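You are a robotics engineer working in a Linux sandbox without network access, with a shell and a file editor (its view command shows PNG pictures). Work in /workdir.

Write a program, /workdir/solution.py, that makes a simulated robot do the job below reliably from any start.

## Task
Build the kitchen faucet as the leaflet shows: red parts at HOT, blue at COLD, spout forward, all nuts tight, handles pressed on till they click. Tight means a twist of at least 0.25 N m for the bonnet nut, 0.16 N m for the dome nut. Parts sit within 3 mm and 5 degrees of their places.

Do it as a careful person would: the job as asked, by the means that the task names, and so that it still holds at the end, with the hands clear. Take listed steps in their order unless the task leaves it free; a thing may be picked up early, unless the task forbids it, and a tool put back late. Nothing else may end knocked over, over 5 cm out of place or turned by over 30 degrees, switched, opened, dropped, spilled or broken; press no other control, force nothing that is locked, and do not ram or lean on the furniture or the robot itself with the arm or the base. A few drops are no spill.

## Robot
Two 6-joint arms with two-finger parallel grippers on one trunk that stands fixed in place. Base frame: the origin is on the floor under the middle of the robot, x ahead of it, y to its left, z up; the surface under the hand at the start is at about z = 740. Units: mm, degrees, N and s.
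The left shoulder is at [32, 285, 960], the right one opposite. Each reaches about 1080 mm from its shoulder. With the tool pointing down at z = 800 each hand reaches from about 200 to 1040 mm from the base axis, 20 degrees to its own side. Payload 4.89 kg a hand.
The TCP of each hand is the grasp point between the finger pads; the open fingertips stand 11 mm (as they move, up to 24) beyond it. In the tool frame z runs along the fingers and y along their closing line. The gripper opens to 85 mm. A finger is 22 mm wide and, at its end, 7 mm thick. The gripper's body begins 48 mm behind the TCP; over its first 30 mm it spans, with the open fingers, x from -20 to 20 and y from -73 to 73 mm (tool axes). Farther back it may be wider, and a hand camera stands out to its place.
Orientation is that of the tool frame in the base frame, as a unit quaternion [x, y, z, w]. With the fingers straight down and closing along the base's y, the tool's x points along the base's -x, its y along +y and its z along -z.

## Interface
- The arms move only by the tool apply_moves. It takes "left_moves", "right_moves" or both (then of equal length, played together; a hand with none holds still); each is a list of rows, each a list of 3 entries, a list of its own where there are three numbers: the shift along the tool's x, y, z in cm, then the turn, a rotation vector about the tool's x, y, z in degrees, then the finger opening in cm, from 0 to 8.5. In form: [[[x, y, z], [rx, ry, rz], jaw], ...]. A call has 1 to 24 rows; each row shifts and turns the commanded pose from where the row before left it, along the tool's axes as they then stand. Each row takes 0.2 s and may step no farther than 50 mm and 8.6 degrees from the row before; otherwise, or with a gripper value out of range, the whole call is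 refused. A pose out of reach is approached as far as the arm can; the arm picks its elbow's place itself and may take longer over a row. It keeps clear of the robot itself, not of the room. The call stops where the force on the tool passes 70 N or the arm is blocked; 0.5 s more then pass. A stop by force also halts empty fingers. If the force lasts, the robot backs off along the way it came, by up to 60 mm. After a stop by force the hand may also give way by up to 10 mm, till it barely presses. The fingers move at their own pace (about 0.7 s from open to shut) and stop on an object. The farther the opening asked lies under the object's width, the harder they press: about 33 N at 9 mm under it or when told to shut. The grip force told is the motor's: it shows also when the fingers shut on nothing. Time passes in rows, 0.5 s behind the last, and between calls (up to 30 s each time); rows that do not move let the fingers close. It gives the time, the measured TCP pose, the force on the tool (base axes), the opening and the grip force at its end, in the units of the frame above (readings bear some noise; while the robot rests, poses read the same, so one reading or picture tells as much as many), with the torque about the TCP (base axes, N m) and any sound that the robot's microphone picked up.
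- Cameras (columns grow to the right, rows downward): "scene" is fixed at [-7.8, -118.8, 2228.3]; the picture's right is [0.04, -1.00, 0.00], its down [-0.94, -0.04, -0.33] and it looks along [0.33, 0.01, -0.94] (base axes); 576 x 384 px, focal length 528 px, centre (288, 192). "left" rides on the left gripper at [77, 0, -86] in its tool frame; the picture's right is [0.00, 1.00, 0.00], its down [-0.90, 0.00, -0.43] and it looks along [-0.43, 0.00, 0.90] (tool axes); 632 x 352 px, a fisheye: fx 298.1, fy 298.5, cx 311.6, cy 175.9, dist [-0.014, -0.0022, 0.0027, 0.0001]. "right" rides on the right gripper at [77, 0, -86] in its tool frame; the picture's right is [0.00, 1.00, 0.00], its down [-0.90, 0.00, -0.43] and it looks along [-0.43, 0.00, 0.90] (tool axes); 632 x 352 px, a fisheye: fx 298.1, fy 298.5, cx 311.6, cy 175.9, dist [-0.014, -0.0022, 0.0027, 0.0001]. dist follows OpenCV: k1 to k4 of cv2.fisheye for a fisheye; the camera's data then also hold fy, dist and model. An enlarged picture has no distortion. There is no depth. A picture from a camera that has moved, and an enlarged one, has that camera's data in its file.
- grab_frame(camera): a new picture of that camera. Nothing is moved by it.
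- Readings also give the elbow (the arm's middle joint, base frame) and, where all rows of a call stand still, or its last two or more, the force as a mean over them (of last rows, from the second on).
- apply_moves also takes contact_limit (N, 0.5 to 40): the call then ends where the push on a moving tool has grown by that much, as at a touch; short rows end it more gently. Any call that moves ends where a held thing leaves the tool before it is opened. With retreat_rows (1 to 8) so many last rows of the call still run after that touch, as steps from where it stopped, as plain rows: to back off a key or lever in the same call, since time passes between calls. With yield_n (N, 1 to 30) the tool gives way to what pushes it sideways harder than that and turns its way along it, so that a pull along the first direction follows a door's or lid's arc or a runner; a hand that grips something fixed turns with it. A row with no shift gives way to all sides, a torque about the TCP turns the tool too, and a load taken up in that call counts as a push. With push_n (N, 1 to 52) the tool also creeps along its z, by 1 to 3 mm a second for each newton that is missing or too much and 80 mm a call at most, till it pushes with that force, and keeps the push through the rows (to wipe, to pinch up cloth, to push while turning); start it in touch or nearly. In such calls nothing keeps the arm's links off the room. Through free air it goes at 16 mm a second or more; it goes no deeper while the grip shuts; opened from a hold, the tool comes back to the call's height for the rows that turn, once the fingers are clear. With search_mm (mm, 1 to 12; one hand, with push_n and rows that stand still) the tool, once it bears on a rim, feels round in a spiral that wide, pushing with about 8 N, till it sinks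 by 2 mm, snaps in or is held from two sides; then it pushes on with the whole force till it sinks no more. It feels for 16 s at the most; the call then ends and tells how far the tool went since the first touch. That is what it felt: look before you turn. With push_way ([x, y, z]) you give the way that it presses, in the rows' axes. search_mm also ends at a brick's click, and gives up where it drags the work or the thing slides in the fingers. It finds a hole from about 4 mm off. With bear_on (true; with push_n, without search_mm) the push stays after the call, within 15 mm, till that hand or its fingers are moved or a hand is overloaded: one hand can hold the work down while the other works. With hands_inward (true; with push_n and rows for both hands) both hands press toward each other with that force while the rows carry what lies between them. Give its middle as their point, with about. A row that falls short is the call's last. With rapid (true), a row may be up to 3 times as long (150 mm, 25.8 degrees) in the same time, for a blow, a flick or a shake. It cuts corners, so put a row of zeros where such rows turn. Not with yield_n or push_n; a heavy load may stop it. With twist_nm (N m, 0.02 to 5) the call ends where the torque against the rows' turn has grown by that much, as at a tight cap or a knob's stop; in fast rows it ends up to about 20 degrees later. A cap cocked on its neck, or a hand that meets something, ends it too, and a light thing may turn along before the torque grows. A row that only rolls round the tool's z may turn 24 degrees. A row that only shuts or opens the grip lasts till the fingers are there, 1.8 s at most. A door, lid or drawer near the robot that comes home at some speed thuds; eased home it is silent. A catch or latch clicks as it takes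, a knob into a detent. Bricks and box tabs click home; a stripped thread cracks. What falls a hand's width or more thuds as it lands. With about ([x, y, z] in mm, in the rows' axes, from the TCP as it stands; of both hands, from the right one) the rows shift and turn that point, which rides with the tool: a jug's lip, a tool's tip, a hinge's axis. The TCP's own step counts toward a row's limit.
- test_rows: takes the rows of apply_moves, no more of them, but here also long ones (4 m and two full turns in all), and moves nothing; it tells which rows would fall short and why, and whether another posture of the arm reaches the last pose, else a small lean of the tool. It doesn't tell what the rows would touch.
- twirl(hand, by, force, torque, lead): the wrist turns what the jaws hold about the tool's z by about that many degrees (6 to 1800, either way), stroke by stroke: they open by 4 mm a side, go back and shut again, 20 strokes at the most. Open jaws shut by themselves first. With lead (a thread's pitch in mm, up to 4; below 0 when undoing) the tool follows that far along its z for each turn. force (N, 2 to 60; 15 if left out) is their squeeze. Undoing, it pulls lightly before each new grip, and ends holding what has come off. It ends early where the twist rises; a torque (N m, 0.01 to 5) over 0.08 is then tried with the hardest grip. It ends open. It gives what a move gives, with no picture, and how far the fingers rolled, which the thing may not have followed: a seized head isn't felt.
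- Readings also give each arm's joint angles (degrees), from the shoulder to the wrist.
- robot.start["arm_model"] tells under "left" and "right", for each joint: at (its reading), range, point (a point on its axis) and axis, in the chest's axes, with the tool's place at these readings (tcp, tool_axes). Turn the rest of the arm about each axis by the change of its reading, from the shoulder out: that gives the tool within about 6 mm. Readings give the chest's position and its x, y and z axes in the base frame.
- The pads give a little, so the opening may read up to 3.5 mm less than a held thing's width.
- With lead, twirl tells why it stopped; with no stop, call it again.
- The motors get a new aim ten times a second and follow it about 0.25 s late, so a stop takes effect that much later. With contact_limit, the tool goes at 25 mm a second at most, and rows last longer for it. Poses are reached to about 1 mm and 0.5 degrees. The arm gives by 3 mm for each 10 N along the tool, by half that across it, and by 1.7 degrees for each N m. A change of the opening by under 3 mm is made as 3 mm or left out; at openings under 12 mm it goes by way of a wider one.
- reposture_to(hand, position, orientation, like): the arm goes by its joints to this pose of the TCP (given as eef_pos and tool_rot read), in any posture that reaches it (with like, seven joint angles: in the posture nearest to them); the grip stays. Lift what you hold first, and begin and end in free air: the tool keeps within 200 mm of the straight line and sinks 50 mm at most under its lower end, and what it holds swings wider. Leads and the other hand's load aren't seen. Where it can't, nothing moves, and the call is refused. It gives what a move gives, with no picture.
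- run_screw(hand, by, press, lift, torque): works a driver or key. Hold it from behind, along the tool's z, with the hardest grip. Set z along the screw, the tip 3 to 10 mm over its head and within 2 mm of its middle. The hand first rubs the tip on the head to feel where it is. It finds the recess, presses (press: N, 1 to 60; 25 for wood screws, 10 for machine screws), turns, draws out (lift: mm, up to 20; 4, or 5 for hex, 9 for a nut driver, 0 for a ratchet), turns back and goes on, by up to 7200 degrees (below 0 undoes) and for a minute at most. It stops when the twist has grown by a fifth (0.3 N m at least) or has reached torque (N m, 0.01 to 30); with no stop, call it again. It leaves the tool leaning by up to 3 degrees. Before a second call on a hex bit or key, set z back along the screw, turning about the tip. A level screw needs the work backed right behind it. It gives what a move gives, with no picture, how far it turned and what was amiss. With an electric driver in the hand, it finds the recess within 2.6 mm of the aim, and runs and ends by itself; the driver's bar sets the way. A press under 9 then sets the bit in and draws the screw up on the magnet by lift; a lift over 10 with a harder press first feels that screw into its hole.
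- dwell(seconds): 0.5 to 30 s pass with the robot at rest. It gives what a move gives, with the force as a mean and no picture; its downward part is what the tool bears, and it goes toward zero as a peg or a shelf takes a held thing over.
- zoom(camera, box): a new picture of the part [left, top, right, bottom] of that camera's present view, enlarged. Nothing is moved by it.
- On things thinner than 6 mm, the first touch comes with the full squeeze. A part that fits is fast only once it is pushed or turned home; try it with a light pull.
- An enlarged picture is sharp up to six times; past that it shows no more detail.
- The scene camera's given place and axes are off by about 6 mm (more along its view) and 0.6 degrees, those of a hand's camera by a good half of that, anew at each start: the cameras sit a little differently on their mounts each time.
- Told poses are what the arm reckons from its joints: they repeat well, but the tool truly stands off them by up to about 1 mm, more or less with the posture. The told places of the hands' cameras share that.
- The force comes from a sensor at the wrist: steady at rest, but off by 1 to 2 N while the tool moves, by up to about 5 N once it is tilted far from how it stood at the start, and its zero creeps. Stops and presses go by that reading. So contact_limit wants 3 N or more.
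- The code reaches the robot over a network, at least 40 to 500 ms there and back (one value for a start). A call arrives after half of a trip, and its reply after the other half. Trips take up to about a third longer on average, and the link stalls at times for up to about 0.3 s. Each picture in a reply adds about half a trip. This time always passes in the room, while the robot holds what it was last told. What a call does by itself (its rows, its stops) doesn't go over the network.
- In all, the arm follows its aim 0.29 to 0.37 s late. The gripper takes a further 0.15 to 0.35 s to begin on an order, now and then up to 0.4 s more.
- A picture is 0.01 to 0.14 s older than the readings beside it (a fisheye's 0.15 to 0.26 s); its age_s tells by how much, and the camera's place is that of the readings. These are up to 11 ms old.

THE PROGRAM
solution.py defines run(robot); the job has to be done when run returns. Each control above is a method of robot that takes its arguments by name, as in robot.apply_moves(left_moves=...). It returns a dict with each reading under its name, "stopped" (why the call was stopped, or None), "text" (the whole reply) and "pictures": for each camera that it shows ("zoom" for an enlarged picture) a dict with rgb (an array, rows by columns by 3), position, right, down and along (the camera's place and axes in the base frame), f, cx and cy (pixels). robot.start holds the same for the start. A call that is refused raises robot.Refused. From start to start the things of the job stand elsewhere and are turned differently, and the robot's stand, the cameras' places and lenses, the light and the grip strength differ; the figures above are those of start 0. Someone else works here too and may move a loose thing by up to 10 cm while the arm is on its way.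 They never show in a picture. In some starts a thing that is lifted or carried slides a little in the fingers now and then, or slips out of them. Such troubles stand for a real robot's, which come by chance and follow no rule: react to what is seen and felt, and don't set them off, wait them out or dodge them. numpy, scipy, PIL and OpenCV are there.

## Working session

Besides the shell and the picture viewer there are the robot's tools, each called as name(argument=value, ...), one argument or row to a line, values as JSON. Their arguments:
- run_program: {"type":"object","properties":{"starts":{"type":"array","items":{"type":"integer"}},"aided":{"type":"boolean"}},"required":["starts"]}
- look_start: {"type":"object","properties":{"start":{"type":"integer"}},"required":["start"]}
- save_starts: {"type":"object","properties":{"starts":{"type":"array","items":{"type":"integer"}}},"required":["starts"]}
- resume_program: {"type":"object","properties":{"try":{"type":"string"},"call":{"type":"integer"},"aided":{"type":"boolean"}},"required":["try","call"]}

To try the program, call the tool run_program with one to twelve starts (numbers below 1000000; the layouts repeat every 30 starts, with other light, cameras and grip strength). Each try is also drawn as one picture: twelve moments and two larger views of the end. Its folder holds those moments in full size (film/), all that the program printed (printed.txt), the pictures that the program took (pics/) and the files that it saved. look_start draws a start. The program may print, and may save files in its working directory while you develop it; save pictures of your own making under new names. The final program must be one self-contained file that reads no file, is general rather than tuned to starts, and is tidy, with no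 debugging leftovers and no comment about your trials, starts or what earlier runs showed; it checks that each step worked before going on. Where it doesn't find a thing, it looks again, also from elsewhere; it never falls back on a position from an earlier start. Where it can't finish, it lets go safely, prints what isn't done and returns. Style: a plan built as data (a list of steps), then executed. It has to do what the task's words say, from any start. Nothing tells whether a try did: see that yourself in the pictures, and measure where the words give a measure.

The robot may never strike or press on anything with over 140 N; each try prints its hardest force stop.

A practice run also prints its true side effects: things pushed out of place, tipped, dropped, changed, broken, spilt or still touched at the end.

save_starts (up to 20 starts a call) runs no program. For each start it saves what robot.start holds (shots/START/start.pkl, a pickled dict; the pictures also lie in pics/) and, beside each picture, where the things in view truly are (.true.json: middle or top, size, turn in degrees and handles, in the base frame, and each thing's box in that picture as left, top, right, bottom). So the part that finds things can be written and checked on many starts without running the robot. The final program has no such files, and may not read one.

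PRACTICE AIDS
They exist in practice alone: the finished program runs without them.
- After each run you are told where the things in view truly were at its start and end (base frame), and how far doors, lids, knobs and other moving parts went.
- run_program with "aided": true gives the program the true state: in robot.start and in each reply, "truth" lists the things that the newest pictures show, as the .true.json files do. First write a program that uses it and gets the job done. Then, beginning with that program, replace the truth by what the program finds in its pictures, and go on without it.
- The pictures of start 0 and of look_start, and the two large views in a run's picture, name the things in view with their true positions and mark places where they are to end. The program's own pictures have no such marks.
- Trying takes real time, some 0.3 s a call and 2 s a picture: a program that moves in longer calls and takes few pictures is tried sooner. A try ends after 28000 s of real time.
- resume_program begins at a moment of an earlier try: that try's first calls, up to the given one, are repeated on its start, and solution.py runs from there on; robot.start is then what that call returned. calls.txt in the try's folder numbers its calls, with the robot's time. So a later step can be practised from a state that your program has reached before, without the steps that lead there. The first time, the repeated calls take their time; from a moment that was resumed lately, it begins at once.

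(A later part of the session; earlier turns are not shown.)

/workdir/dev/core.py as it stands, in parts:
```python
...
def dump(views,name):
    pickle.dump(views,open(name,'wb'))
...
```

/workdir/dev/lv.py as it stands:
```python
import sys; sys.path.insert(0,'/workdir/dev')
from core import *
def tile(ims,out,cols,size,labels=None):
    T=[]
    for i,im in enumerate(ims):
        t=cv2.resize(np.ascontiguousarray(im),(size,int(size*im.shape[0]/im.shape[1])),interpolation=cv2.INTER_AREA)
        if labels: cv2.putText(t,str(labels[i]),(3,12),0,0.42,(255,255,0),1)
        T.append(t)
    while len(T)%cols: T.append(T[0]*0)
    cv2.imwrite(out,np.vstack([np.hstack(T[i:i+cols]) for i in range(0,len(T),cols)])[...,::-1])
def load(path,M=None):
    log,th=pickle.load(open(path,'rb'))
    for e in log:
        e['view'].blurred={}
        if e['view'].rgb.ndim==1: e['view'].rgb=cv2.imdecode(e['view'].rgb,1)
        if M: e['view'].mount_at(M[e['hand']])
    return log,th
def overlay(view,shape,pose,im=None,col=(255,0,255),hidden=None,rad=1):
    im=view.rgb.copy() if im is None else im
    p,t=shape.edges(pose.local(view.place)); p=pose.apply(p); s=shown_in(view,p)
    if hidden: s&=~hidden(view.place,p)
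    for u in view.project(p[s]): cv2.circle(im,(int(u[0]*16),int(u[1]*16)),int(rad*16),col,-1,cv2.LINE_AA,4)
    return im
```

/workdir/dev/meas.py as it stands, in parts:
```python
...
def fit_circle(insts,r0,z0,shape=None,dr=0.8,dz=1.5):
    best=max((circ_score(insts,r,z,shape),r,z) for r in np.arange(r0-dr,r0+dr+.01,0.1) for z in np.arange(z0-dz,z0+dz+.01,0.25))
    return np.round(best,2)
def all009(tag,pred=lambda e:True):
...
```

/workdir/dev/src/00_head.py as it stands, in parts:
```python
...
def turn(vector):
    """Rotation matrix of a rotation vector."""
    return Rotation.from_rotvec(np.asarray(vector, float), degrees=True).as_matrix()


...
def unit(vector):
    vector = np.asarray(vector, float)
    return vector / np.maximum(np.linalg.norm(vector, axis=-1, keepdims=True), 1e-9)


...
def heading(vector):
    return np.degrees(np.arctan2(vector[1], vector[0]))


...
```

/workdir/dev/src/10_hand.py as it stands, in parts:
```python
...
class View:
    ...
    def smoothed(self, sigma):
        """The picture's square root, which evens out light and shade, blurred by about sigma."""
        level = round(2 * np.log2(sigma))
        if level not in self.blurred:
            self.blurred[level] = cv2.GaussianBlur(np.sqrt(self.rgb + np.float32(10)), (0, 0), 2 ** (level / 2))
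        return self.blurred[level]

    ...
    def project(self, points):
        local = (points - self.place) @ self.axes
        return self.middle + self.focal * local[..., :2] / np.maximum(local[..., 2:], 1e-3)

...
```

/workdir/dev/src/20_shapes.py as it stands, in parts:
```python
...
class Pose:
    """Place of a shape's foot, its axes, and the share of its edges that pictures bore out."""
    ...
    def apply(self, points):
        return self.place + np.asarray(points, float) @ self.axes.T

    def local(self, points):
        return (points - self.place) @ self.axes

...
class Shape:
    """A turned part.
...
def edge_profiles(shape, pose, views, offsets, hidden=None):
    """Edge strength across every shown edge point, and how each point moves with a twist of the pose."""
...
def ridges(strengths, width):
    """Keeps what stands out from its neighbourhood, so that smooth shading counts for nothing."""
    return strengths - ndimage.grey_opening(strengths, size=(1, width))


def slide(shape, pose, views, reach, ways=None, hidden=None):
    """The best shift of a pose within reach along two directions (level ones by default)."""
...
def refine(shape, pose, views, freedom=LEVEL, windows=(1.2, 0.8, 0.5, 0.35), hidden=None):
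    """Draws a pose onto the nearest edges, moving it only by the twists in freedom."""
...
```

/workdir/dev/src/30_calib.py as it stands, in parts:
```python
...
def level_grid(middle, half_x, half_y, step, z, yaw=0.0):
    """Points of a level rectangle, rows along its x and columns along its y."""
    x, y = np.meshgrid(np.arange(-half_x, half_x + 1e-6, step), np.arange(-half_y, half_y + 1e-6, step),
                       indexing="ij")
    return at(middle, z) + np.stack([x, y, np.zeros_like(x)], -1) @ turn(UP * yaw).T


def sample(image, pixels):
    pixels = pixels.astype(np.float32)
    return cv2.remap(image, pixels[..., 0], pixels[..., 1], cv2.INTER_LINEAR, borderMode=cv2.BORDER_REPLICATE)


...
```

```bash
cd /workdir; cat > /tmp/a.py <<'E'
import sys; sys.path.insert(0,'/workdir/dev')
from meas import *
import collections
P=all009('post')
G=collections.defaultdict(list)
for e in P: G[(e['start'],e['hand'],e['i'])].append(e)
c=[(14.8,22.4),(13.5,24),(11.8,24),(10.6,22.6)]
V=Shape([(0, 0), (14.8, 0)]+c+[(c[-1][0], 5), (0, 5)],c, spacing=1.5)
insts=[]
for k,es in G.items():
    if k[2]==1: continue
    vs=[e['view'] for e in es]; p=Pose(at(es[0]['X'],790)); p=slide(V,p,vs,4); p=refine(V,p,vs,SHIFT); insts.append((p,vs[:1]))
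V0=Shape([(0, 0), (14.8, 0)]+c+[(c[-1][0], -5), (0, -5)],c, spacing=1.5)
def sc(r,z):
    tot=[]
    a=np.linspace(-0.6,0.6,20)
    for pose,(v,) in insts:
        P=pose.apply(np.stack([r*np.cos(a),r*np.sin(a),np.full(20,z)],-1)); ac=np.array([1,0,0.]); im=v.smoothed(1.0); d=0.12
        cc=sample(im,v.project(np.stack([P-ac*d,P+ac*d],1))); tot.append(np.linalg.norm(cc[:,0]-cc[:,1],axis=-1).mean())
    return np.mean(tot)
print([(z,round(sc(10.6,z),2)) for z in np.arange(-2,14,0.5)])
M=pickle.load(open('dev/mount0.pkl','rb'))
log,th=load('runs/008_start0/log.pkl',M)
for e in log: print(e['tag'],e['hand'],{k:(v['name'] if isinstance(v,dict) else v) for k,v in e.items() if k not in('tag','hand','view')})
tile([e['view'].rgb for e in log if 'cover' in str(e.get('thing',e.get('name','')))]+[e['view'].rgb for e in log if e['tag']=='spout'],'/tmp/v/a.png',4,480)
E
time python3 /tmp/a.py
```

```text
[(np.float64(-2.0), np.float32(0.08)), (np.float64(-1.5), np.float32(0.08)), (np.float64(-1.0), np.float32(0.08)), (np.float64(-0.5), np.float32(0.08)), (np.float64(0.0), np.float32(0.08)), (np.float64(0.5), np.float32(0.08)), (np.float64(1.0), np.float32(0.08)), (np.float64(1.5), np.float32(0.08)), (np.float64(2.0), np.float32(0.08)), (np.float64(2.5), np.float32(0.07)), (np.float64(3.0), np.float32(0.1)), (np.float64(3.5), np.float32(0.24)), (np.float64(4.0), np.float32(0.42)), (np.float64(4.5), np.float32(0.17)), (np.float64(5.0), np.float32(0.1)), (np.float64(5.5), np.float32(0.08)), (np.float64(6.0), np.float32(0.09)), (np.float64(6.5), np.float32(0.08)), (np.float64(7.0), np.float32(0.08)), (np.float64(7.5), np.float32(0.09)), (np.float64(8.0), np.float32(0.09)), (np.float64(8.5), np.float32(0.1)), (np.float64(9.0), np.float32(0.1)), (np.float64(9.5), np.float32(0.1)), (np.float64(10.0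), np.float32(0.1)), (np.float64(10.5), np.float32(0.1)), (np.float64(11.0), np.float32(0.1)), (np.float64(11.5), np.float32(0.1)), (np.float64(12.0), np.float32(0.11)), (np.float64(12.5), np.float32(0.11)), (np.float64(13.0), np.float32(0.1)), (np.float64(13.5), np.float32(0.11))]
table left {'name': 'washer', 'X': array([649., 276., 740.])}
table left {'name': 'washer', 'X': array([649., 276., 740.])}
table left {'name': 'washer', 'X': array([649., 276., 740.])}
held left {'name': 'washer', 'X': array([648.5, 275.5, 871.7])}
side right {'name': 'washer', 'X': array([561.24,  42.92, 957.8 ]), 'L': (array([560.6,  62.9, 958.4]), array([[ 0.  ,  1.  ,  0.03],
       [ 0.03,  0.03, -1.  ],
       [-1.  ,  0.  , -0.03]]))}
under right {'name': 'washer', 'X': array([561.24,  42.92, 957.8 ]), 'L': (array([560.6,  62.9, 958.4]), array([[ 0.  ,  1.  ,  0.03],
       [ 0.03,  0.03, -1.  ],
       [-1.  ,  0.  , -0.03]]))}
table left {'name': 'cartridge', 'X': array([433., 389., 740.])}
table left {'name': 'cartridge', 'X': array([433., 389., 740.])}
table left {'name': 'cartridge', 'X': array([433., 389., 740.])}
held left {'name': 'cartridge', 'X': array([433.2, 389.2, 850.9])}
side right {'name': 'cartridge', 'X': array([558.42,  44.42, 956.78]), 'L': (array([557.8,  64.4, 957.4]), array([[-0.  ,  1.  ,  0.03],
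       [ 0.03,  0.03, -1.  ],
       [-1.  , -0.  , -0.03]]))}
under right {'name': 'cartridge', 'X': array([558.42,  44.42, 956.78]), 'L': (array([557.8,  64.4, 957.4]), array([[-0.  ,  1.  ,  0.03],
       [ 0.03,  0.03, -1.  ],
       [-1.  , -0.  , -0.03]]))}
table left {'name': 'cover', 'X': array([539., 249., 740.])}
table left {'name': 'cover', 'X': array([539., 249., 740.])}
table left {'name': 'cover', 'X': array([539., 249., 740.])}
held left {'name': 'cover', 'X': array([538.6, 249.2, 858.8])}
side right {'name': 'cover', 'X': array([561.  ,  43.12, 958.04]), 'L': (array([560.2,  63.1, 958.6]), array([[ 0.  ,  1.  ,  0.04],
       [ 0.03,  0.04, -1.  ],
       [-1.  ,  0.  , -0.03]]))}
under right {'name': 'cover', 'X': array([561.  ,  43.12, 958.04]), 'L': (array([560.2,  63.1, 958.6]), array([[ 0.  ,  1.  ,  0.04],
       [ 0.03,  0.04, -1.  ],
       [-1.  ,  0.  , -0.03]]))}
table left {'name': 'nut', 'X': array([386., 233., 740.])}
table left {'name': 'nut', 'X': array([386., 233., 740.])}
table left {'name': 'nut', 'X': array([386., 233., 740.])}
held left {'name': 'nut', 'X': array([386.9, 234.2, 870.6])}
side right {'name': 'nut', 'X': array([555.62,  45.82, 958.8 ]), 'L': (array([555.5,  65.8, 959.6]), array([[-0.  ,  1.  ,  0.01],
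       [ 0.04,  0.01, -1.  ],
       [-1.  , -0.  , -0.04]]))}
under right {'name': 'nut', 'X': array([555.62,  45.82, 958.8 ]), 'L': (array([555.5,  65.8, 959.6]), array([[-0.  ,  1.  ,  0.01],
       [ 0.04,  0.01, -1.  ],
       [-1.  , -0.  , -0.04]]))}
table left {'name': 'handle', 'X': array([444., 307., 740.])}
table left {'name': 'handle', 'X': array([444., 307., 740.])}
table left {'name': 'handle', 'X': array([444., 307., 740.])}
held left {'name': 'handle', 'X': array([442.5, 306. , 871.4])}
side right {'name': 'handle', 'X': array([558.54,  45.72, 957.72]), 'L': (array([558.1,  65.7, 958.4]), array([[-0.  ,  1.  ,  0.02],
       [ 0.03,  0.02, -1.  ],
       [-1.  ,  0.  , -0.03]]))}
under right {'name': 'handle', 'X': array([558.54,  45.72, 957.72]), 'L': (array([558.1,  65.7, 958.4]), array([[-0.  ,  1.  ,  0.02],
       [ 0.03,  0.02, -1.  ],
       [-1.  ,  0.  , -0.03]]))}
table left {'name': 'dome', 'X': array([675., 349., 740.])}
table left {'name': 'dome', 'X': array([675., 349., 740.])}
table left {'name': 'dome', 'X': array([675., 349., 740.])}
held left {'name': 'dome', 'X': array([675. , 349.3, 871.5])}
side right {'name': 'dome', 'X': array([563.58,  48.25, 957.66]), 'L': (array([562.6,  68.2, 958.6]), array([[-0.01,  1.  ,  0.05],
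       [ 0.05,  0.05, -1.  ],
       [-1.  , -0.  , -0.05]]))}
under right {'name': 'dome', 'X': array([563.58,  48.25, 957.66]), 'L': (array([562.6,  68.2, 958.6]), array([[-0.01,  1.  ,  0.05],
       [ 0.05,  0.05, -1.  ],
       [-1.  , -0.  , -0.05]]))}
table left {'name': 'ring', 'X': array([386.,  95., 755.])}
table left {'name': 'ring', 'X': array([386.,  95., 755.])}
table left {'name': 'ring', 'X': array([386.,  95., 755.])}
held left {'name': 'ring', 'X': array([385.9,  94.8, 878.7])}
side right {'name': 'ring', 'X': array([556.46,  41.12, 956.64]), 'L': (array([556.4,  61.1, 957.5]), array([[ 0.  ,  1.  ,  0.  ],
       [ 0.04,  0.  , -1.  ],
       [-1.  ,  0.  , -0.04]]))}
under right {'name': 'ring', 'X': array([556.46,  41.12, 956.64]), 'L': (array([556.4,  61.1, 957.5]), array([[ 0.  ,  1.  ,  0.  ],
       [ 0.04,  0.  , -1.  ],
       [-1.  ,  0.  , -0.04]]))}
spout right {'X': array([ 680., -500.,  780.])}
spout right {'X': array([ 680., -500.,  780.])}
spout right {'X': array([ 680., -500.,  780.])}
spout right {'X': array([ 680., -500.,  780.])}
spout right {'X': array([ 680., -500.,  780.])}
spout right {'X': array([ 680., -500.,  780.])}
real	0m3.047s
user	0m4.542s
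sys	0m0.644s
```

View /tmp/v/a.png

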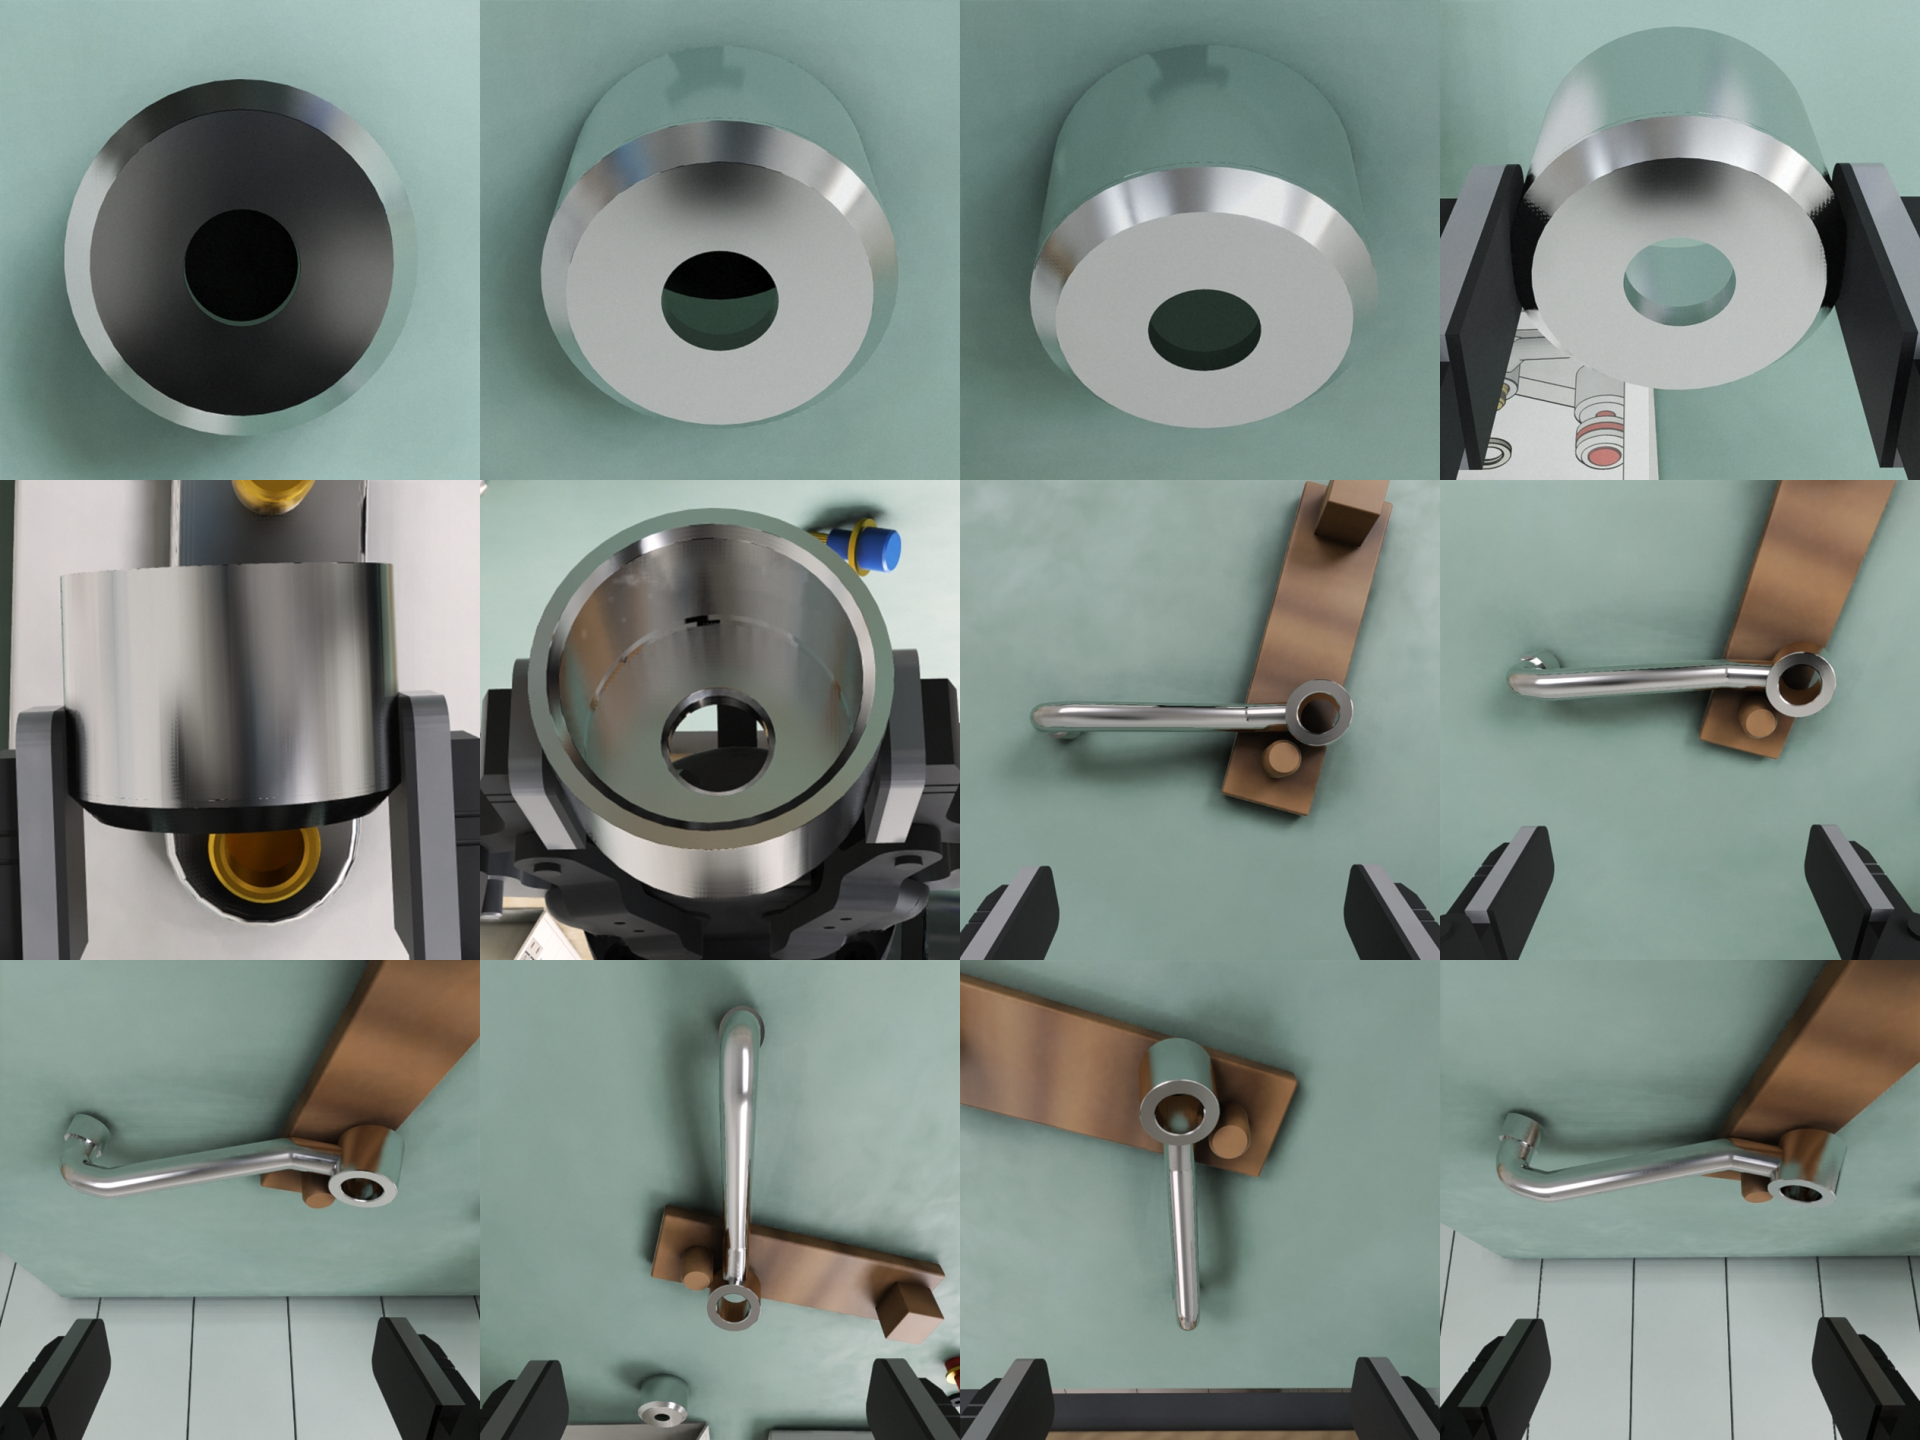

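```bash
cd /workdir; cat > /tmp/a.py <<'E'
import sys; sys.path.insert(0,'/workdir/dev')
from meas import *
M=pickle.load(open('dev/mount0.pkl','rb'))
log,th=load('runs/008_start0/log.pkl',M)
vs=[e['view'] for e in log if e['tag']=='table' and e['name']=='cover']
c=[(25,0),(25,32),(21,36),(7.8,36)]
for it in range(2):
    C=Shape([(23, 0)]+c+[(7.8, 33), (21.5, 33), (21.5, 1.5)],c)
    p=slide(C,Pose(np.array([539,249,740.])),vs,4); p=refine(C,p,vs); print(p.place,p.match)
    r=[fit_circle([(p,vs)],*x,None,dr=0.8,dz=1.5) for x in c[1:]]; print(r); c=c[:1]+[tuple(x[1:]) for x in r]
S=all009('spout')
for e in S[::3]: print(e['start'],e['thing'])
tile([e['view'].rgb for e in S if e['start'] in (6,9)],'/tmp/v/a.png',3,632)
E
time python3 /tmp/a.py
```

```text
[539.58 249.6  740.  ] 0.662379421221865
[array([ 0.45, 24.2 , 30.75]), array([ 0.49, 20.6 , 35.5 ]), array([ 0.63,  7.8 , 35.25])]
[539.39 250.06 740.  ] 0.7962962962962963
[array([ 0.58, 24.5 , 31.5 ]), array([ 0.66, 20.6 , 35.5 ]), array([ 0.82,  7.8 , 35.5 ])]
3 {'name': 'swing spout', 'centre': [521.0, -477.0, 775.0], 'size': [38.0, 195.0, 78.0], 'yaw': -20.0, 'tilt': 17, 'foot_top_z': [709.0, 840.0]}
5 {'name': 'swing spout', 'centre': [513.0, -515.0, 774.0], 'size': [38.0, 195.0, 78.0], 'yaw': -22.0, 'tilt': 17, 'foot_top_z': [708.0, 840.0]}
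6 {'name': 'swing spout', 'centre': [859.0, -312.0, 755.0], 'size': [38.0, 195.0, 78.0], 'yaw': 168.0, 'tilt': 90, 'foot_top_z': [731.0, 779.0]}
7 {'name': 'swing spout', 'centre': [527.0, -282.0, 783.0], 'size': [38.0, 195.0, 78.0], 'yaw': 143.0, 'tilt': 2, 'foot_top_z': [740.0, 826.0]}
9 {'name': 'swing spout', 'centre': [406.0, -369.0, 755.0], 'size': [38.0, 195.0, 78.0], 'yaw': 137.0, 'tilt': 96, 'foot_top_z': [729.0, 781.0]}
11 {'name': 'swing spout', 'centre': [456.0, -535.0, 768.0], 'size': [38.0, 195.0, 78.0], 'yaw': -85.0, 'tilt': 24, 'foot_top_z': [706.0, 830.0]}
real	0m2.050s
user	0m2.321s
sys	0m0.132s
```

View /tmp/v/a.png

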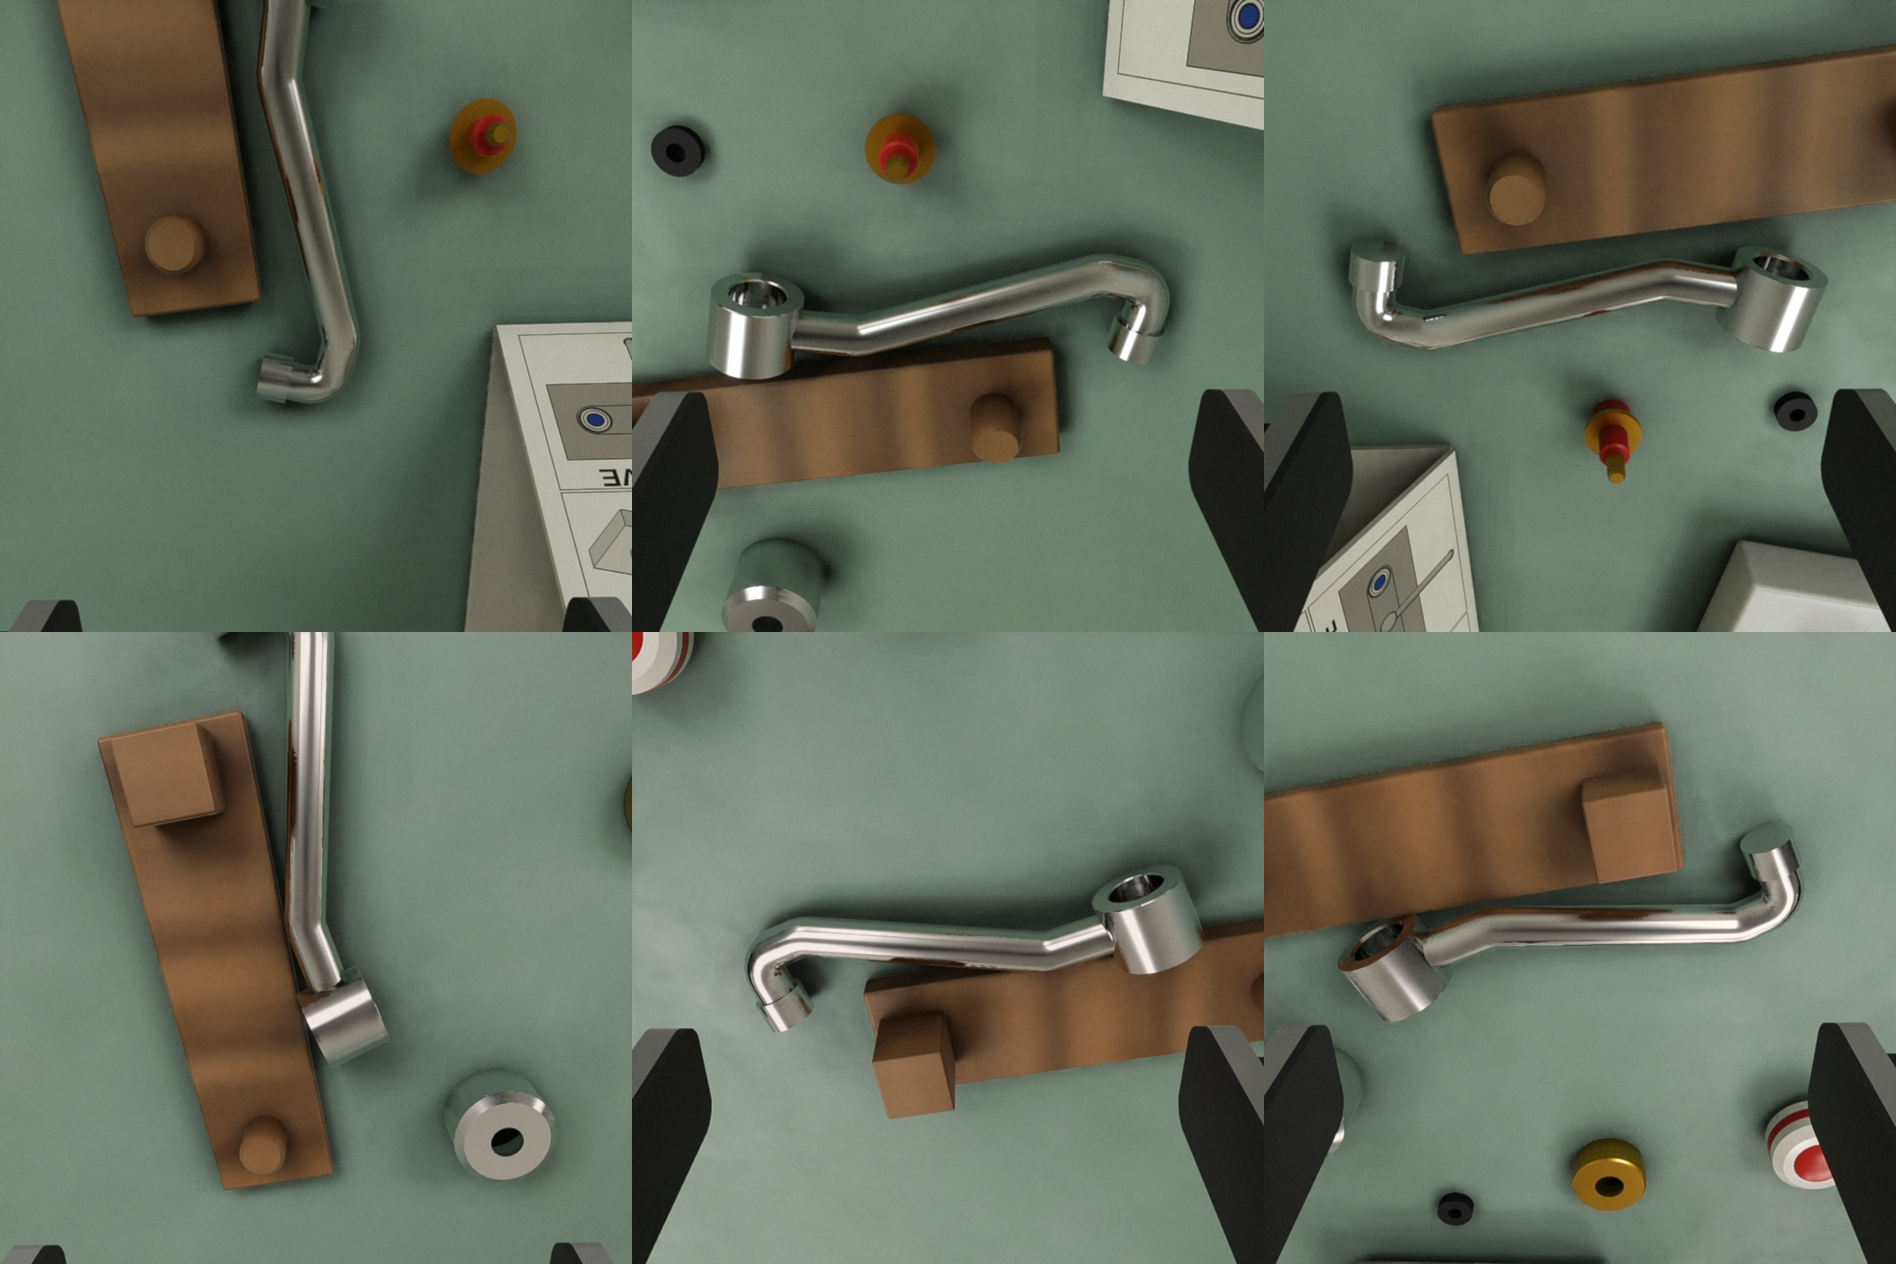

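```bash
cd /workdir; cat > /tmp/a.py <<'E'
import sys; sys.path.insert(0,'/workdir/dev')
from meas import *
S=[e for e in all009('spout') if e['start']==6]
ims=[]
for e in S[1:]:
    v=e['view']; g=level_grid([859,-312],120,60,0.2,755)
    im=sample(v.rgb,v.project(g)).transpose(1,0,2)[::-1].copy()
    for k in range(0,1201,50): cv2.line(im,(k,0),(k,600),(255,255,0),1); cv2.putText(im,str(739+k//5),(k+2,12),0,0.4,(255,255,255))
    for k in range(0,601,50): cv2.line(im,(0,k),(1200,k),(255,255,0),1); cv2.putText(im,str(-252-k//5),(2,k+12),0,0.4,(255,255,255))
    ims.append(im); print(v.place)
cv2.imwrite('/tmp/v/a.png',np.vstack(ims)[...,::-1])
E
time python3 /tmp/a.py
```

```text
[ 856.34 -176.07 1007.96]
[ 860.66 -447.32 1007.77]
real	0m0.764s
user	0m0.808s
sys	0m0.141s
```

View /tmp/v/a.png

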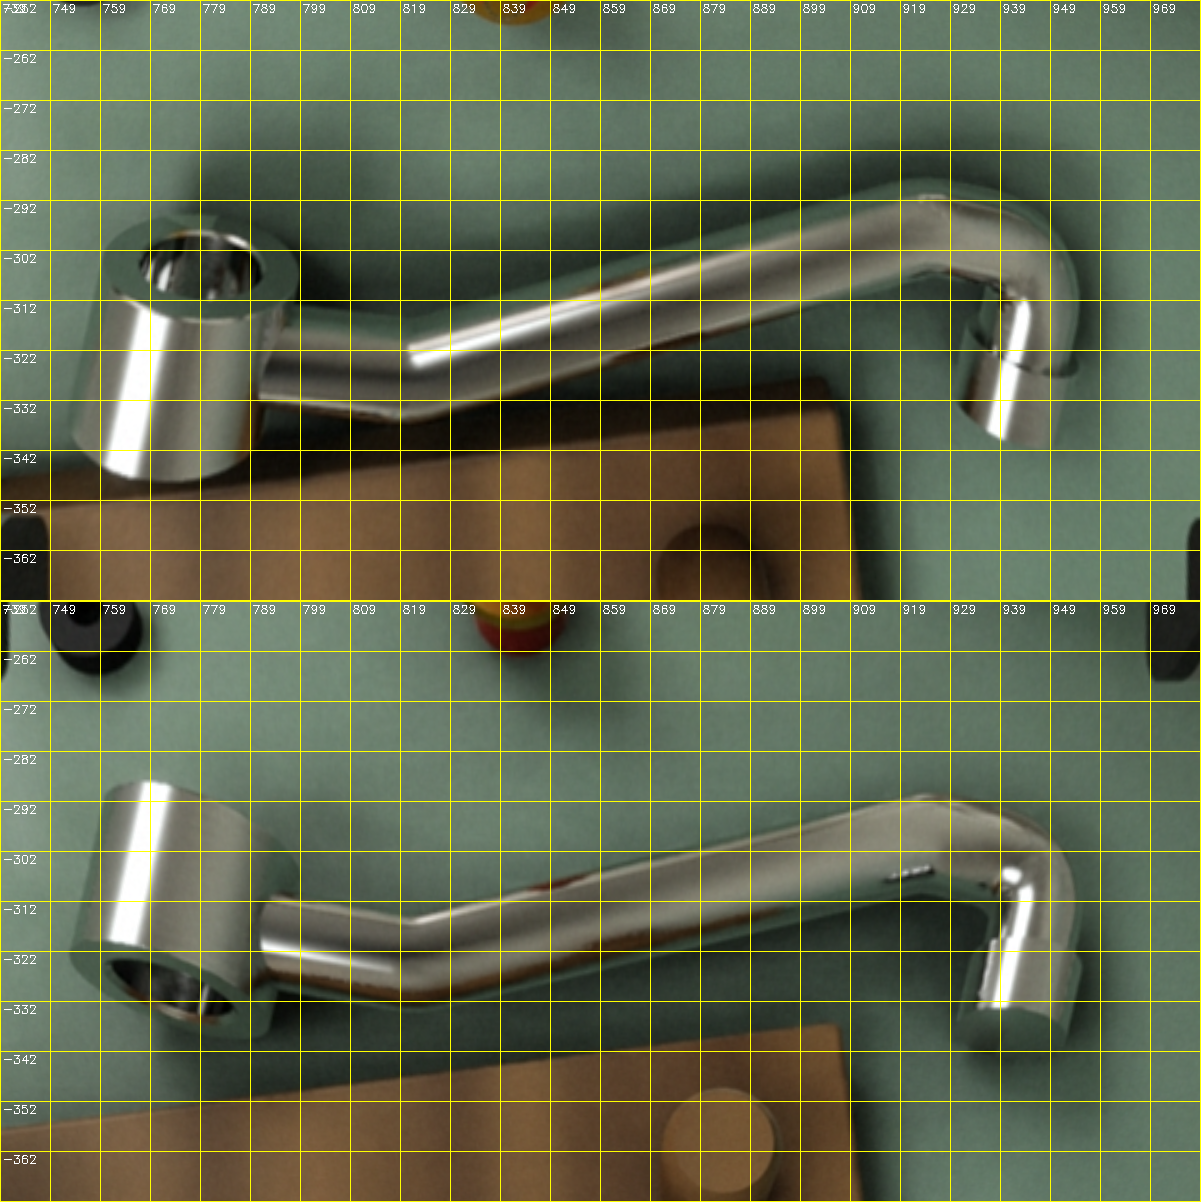

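```bash
cd /workdir; cat > /tmp/a.py <<'E'
import sys; sys.path.insert(0,'/workdir/dev')
from meas import *
import collections
S=all009('spout'); G=collections.defaultdict(list)
for e in S: G[e['start']].append(e)
def mk(q):
    h,R,rb,w0,u1,u2,w2,u3,w3,u4,w4,w5,w6,r,rn=q
    return Shape([(rb,0),(R,0),(R,h),(rb,h)],[(rb,0),(R,0),(R,h),(rb,h)],tube=[(R,0,w0,r),(u1,0,w0,r),(u2,0,w2,r),(u3,0,w3,r),(u4,0,w4,r),(u4,0,w5,r),(u4,0,w5-.01,rn),(u4,0,w6,rn)])
q=np.array([30,19,11.7,15,45,140,64.6,157,63,165,55,44,31,9,11.])
SP=mk(q)
u=np.array([.978,-.208,-0.048]); w=np.array([.208,.978,0]); A=np.stack([unit(u),np.cross(w,unit(u)),w],1)
p=Pose(np.array([773.4,-332,759.]),A); vs=[e['view'] for e in G[6]]
p=refine(SP,p,vs,FREE,(2,1.5,1,0.7)); print(p.place,p.axes,p.match)
ims=[overlay(v,SP,p,rad=0.8) for v in vs]
tile(ims,'/tmp/v/a.png',3,632)
pickle.dump((p.place,p.axes),open('/tmp/sp6.pkl','wb'))
E
time python3 /tmp/a.py
```

```text
[ 774.54 -332.11  758.69] [[ 0.98 -0.06  0.21]
 [-0.21  0.01  0.98]
 [-0.06 -1.    0.  ]] 0.5364647713226205
real	0m0.707s
user	0m0.837s
sys	0m0.072s
```

View /tmp/v/a.png

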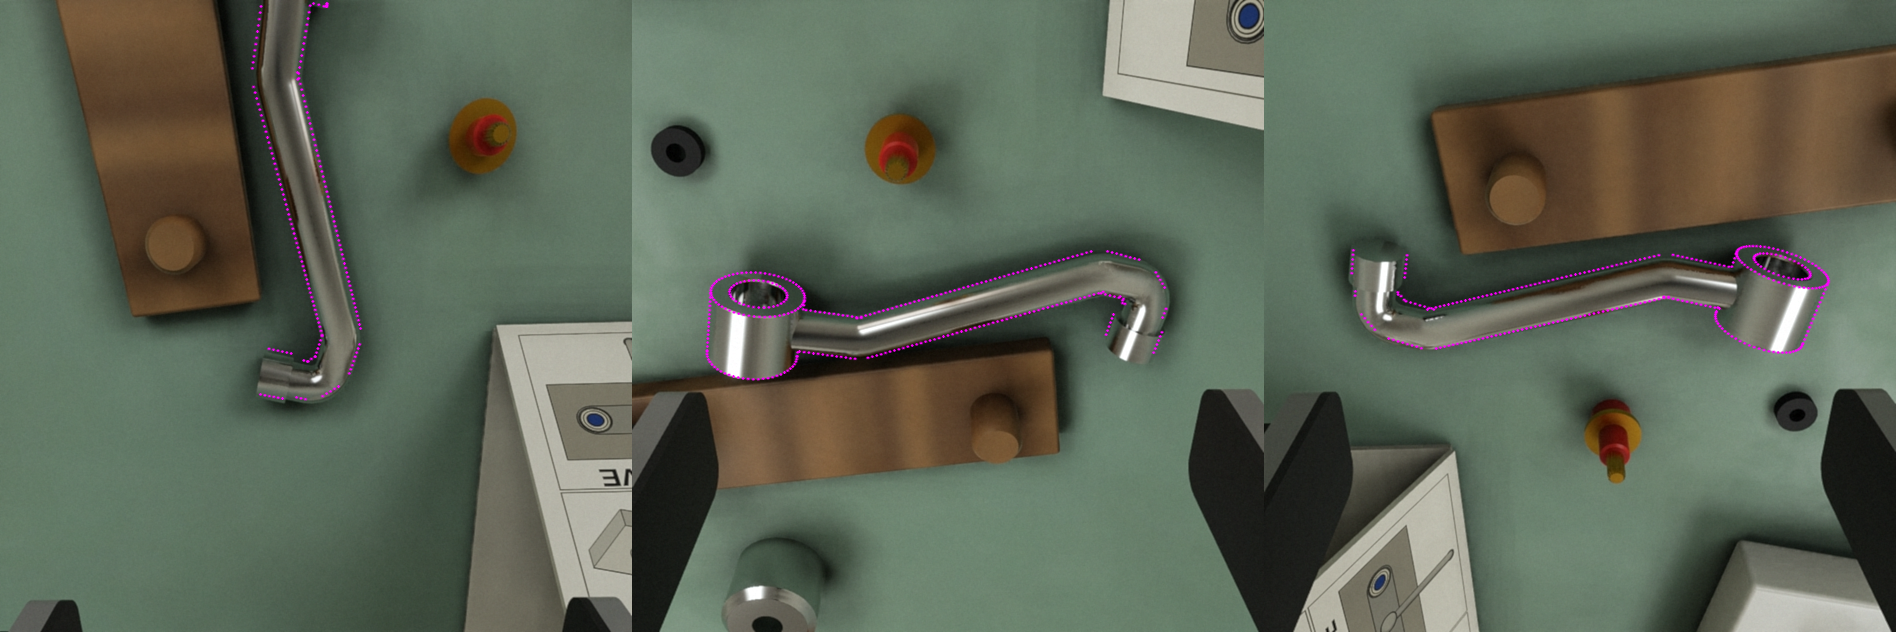

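```bash
cd /workdir; cat > /tmp/a.py <<'E'
import sys; sys.path.insert(0,'/workdir/dev')
from meas import *
import collections
S=all009('spout'); G=collections.defaultdict(list)
for e in S: G[e['start']].append(e)
M=pickle.load(open('dev/mount0.pkl','rb'))
log,th=load('runs/008_start0/log.pkl',M)
for e in log:
    if e['tag']=='spout': e['thing']=dict(centre=[669,-508,775],yaw=0,tilt=17); G[0].append(e)
def mk(q):
    h,R,rb,w0,u1,u2,w2,u3,w3,u4,w4,w5,w6,r,rn=q
    return Shape([(rb,0),(R,0),(R,h),(rb,h)],[(rb,0),(R,0),(R,h),(rb,h)],tube=[(R,0,w0,r),(u1,0,w0,r),(u2,0,w2,r),(u3,0,w3,r),(u4,0,w4,r),(u4,0,w5,r),(u4,0,w5-.01,rn),(u4,0,w6,rn)])
q=np.array([30,19,11.7,15,45,140,64.6,157,63,165,55,44,31,8,10.5])
SP=mk(q); insts={}
for s,es in G.items():
    t=es[0]['thing']; vs=[e['view'] for e in es]; best=[]
    for d in (90,-90):
        for roll in ((0,) if t['tilt']<45 else (t['tilt'],-t['tilt'])):
          for dy in (-4,0,4):
            A=turn(UP*(t['yaw']+d+dy))@turn([0,t['tilt'] if t['tilt']<45 else 3,0])@turn([roll,0,0])
            if t['tilt']>45: A=turn(UP*(t['yaw']+d+dy+90))@turn([0,3,0])@turn([roll,0,0])
            p=Pose(np.array(t['centre'])-A@[78.5,0,39],A); p=slide(SP,p,vs,8); p=refine(SP,p,vs,FREE,(3,2,1.5,1,0.7)); best.append(p)
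    p=max(best,key=lambda p:p.match); insts[s]=(p,vs); print(s,p.place,round(p.tilt,1),round(heading(p.axes[:,0]),1),round(p.match,2),t['yaw'],t['tilt'],p.local(np.array(t['centre'])))
pickle.dump({s:(p.place,p.axes) for s,(p,vs) in insts.items()},open('/tmp/sp.pkl','wb'))
tile([overlay(vs[1],SP,p,rad=0.8) for p,vs in insts.values()],'/tmp/v/a.png',4,480)
E
time python3 /tmp/a.py
```

```text
3 [ 550.34 -395.42  758.53] 15.8 -110.0 0.58 -20.0 17 [78.92  0.7  39.47]
5 [ 544.55 -434.93  758.22] 15.8 -112.8 0.59 -22.0 17 [78.67  0.01 38.3 ]
6 [ 774.59 -332.23  758.57] 90.0 -11.6 0.58 168.0 90 [78.69 -0.97 36.79]
7 [ 480.58 -343.89  739.99] 2.6 53.4 0.55 143.0 2 [79.07  0.4  39.79]
9 [ 484.39 -401.85  761.15] 96.6 137.7 0.25 137.0 96 [80.3  -0.98 28.5 ]
11 [ 540.09 -524.01  761.87] 22.0 -175.7 0.5 -85.0 24 [76.4   2.16 37.25]
0 [ 668.05 -422.45  759.08] 16.9 -91.7 0.58 0 17 [77.86 -0.34 38.88]
real	0m10.301s
user	0m15.613s
sys	0m0.444s
```

View /tmp/v/a.png

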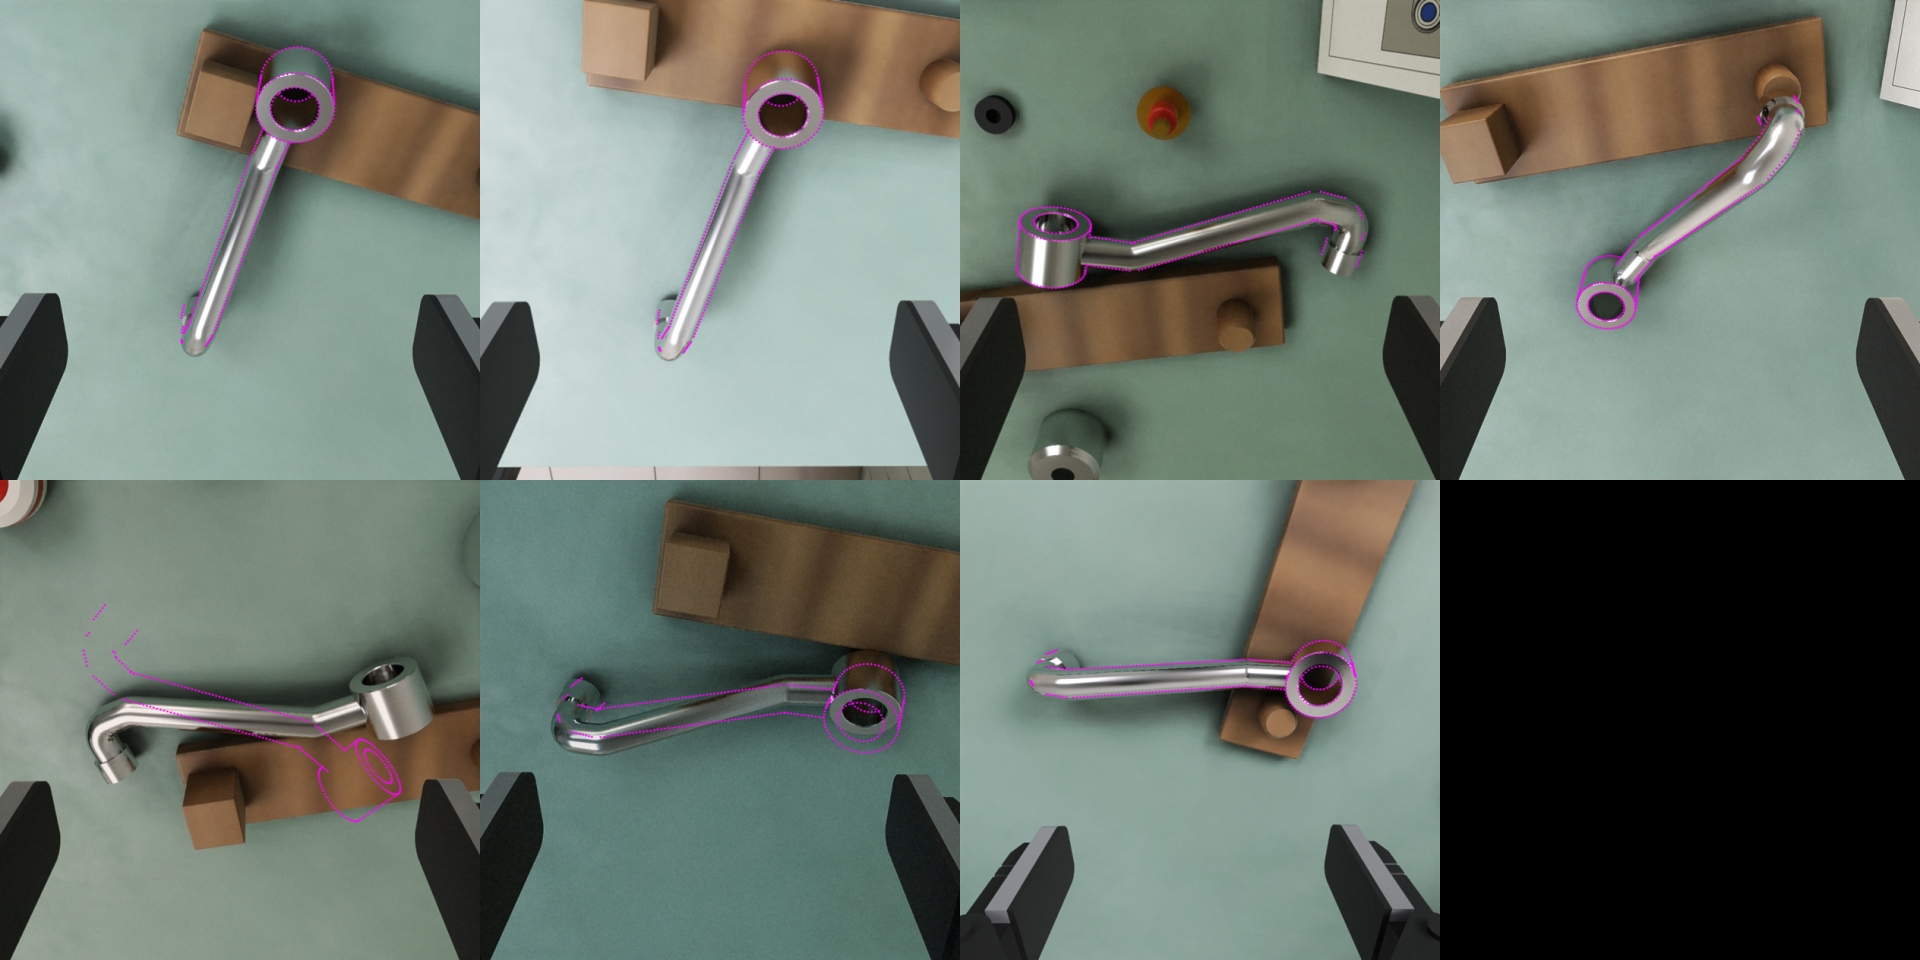

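```bash
cd /workdir; cat > /tmp/a.py <<'E'
import sys; sys.path.insert(0,'/workdir/dev')
from meas import *
import collections
S=all009('spout'); G=collections.defaultdict(list)
for e in S: G[e['start']].append(e['view'])
M=pickle.load(open('dev/mount0.pkl','rb'))
log,th=load('runs/008_start0/log.pkl',M)
G[0]=[e['view'] for e in log if e['tag']=='spout']
def mk(q):
    h,R,rb,w0,u1,u2,w2,u3,w3,u4,w4,w5,w6,r,rn=q
    return Shape([(rb,0),(R,0),(R,h),(rb,h)],[(rb,0),(R,0),(R,h),(rb,h)],tube=[(R,0,w0,r),(u1,0,w0,r),(u2,0,w2,r),(u3,0,w3,r),(u4,0,w4,r),(u4,0,w5,r),(u4,0,w5-.01,rn),(u4,0,w6,rn)],spacing=3)
q=np.array([30,19,11.7,15,45,140,64.6,157,63,165,55,44,31,8,10.5])
P={s:Pose(*x) for s,x in pickle.load(open('/tmp/sp.pkl','rb')).items() if s not in(9,11)}
def score(q):
    SP=mk(q); t=[]
    for s,p in P.items():
        st,_=edge_profiles(SP,p,G[s],np.linspace(-1.5,1.5,13)); t.append(ridges(st,9)[:,5:8].mean(1))
    return np.concatenate(t).mean()
for it in range(3):
    for i in range(len(q)):
        if i==12: continue
        c=[]
        for d in (-1,-.5,-.2,0,.2,.5,1):
            x=q.copy(); x[i]+=d*(1 if i in(0,1,2,13,14) else 1.5); c.append((score(x),d,x))
        q=max(c,key=lambda c:c[0])[2]
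    SP=mk(q)
    for s in P: P[s]=refine(SP,P[s],G[s],FREE,(1.5,1,0.7,0.5))
    print(q,score(q),[(s,p.place,round(p.tilt,1),round(p.match,2)) for s,p in P.items()])
tile([overlay(G[s][k],SP,P[s],rad=0.7) for s,k in ((6,1),(6,2),(6,0),(7,1),(0,2),(3,1))],'/tmp/v/a.png',3,632)
E
time python3 /tmp/a.py
```

```text
[ 30.   19.   11.7  15.   44.7 140.   64.6 158.5  63.3 165.   56.5  43.7  31.    8.   10.5] 0.13914178140081498 [(3, array([ 550.38, -395.42,  758.46]), np.float64(15.9), 0.43), (5, array([ 544.53, -434.99,  758.08]), np.float64(15.8), 0.38), (6, array([ 774.56, -332.31,  758.52]), np.float64(90.3), 0.41), (7, array([ 480.57, -343.96,  739.98]), np.float64(2.5), 0.46), (0, array([ 668.08, -422.4 ,  759.05]), np.float64(16.8), 0.35)]
[ 30.    19.    11.7   15.    45.45 139.7   64.6  158.2   63.3  165.3   56.5   44.    31.     8.    10.5 ] 0.13922840411640766 [(3, array([ 550.38, -395.44,  758.45]), np.float64(15.9), 0.44), (5, array([ 544.17, -434.78,  758.29]), np.float64(16.2), 0.37), (6, array([ 774.55, -332.27,  758.58]), np.float64(90.1), 0.42), (7, array([ 480.63, -343.97,  739.98]), np.float64(2.5), 0.47), (0, array([ 668.1 , -422.38,  759.1 ]), np.float64(16.8), 0.35)]
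[ 30.    19.    11.7   14.7   45.45 140.45  64.6  158.2   63.   165.3   58.    45.5   31.     8.    10.3 ] 0.13928997527506487 [(3, array([ 550.41, -395.46,  758.46]), np.float64(15.9), 0.43), (5, array([ 543.98, -434.71,  758.27]), np.float64(16.3), 0.36), (6, array([ 774.56, -332.23,  758.57]), np.float64(90.2), 0.46), (7, array([ 480.68, -343.92,  740.03]), np.float64(2.6), 0.47), (0, array([ 668.12, -422.4 ,  759.12]), np.float64(16.8), 0.36)]
real	0m27.478s
user	0m27.437s
sys	0m0.176s
```

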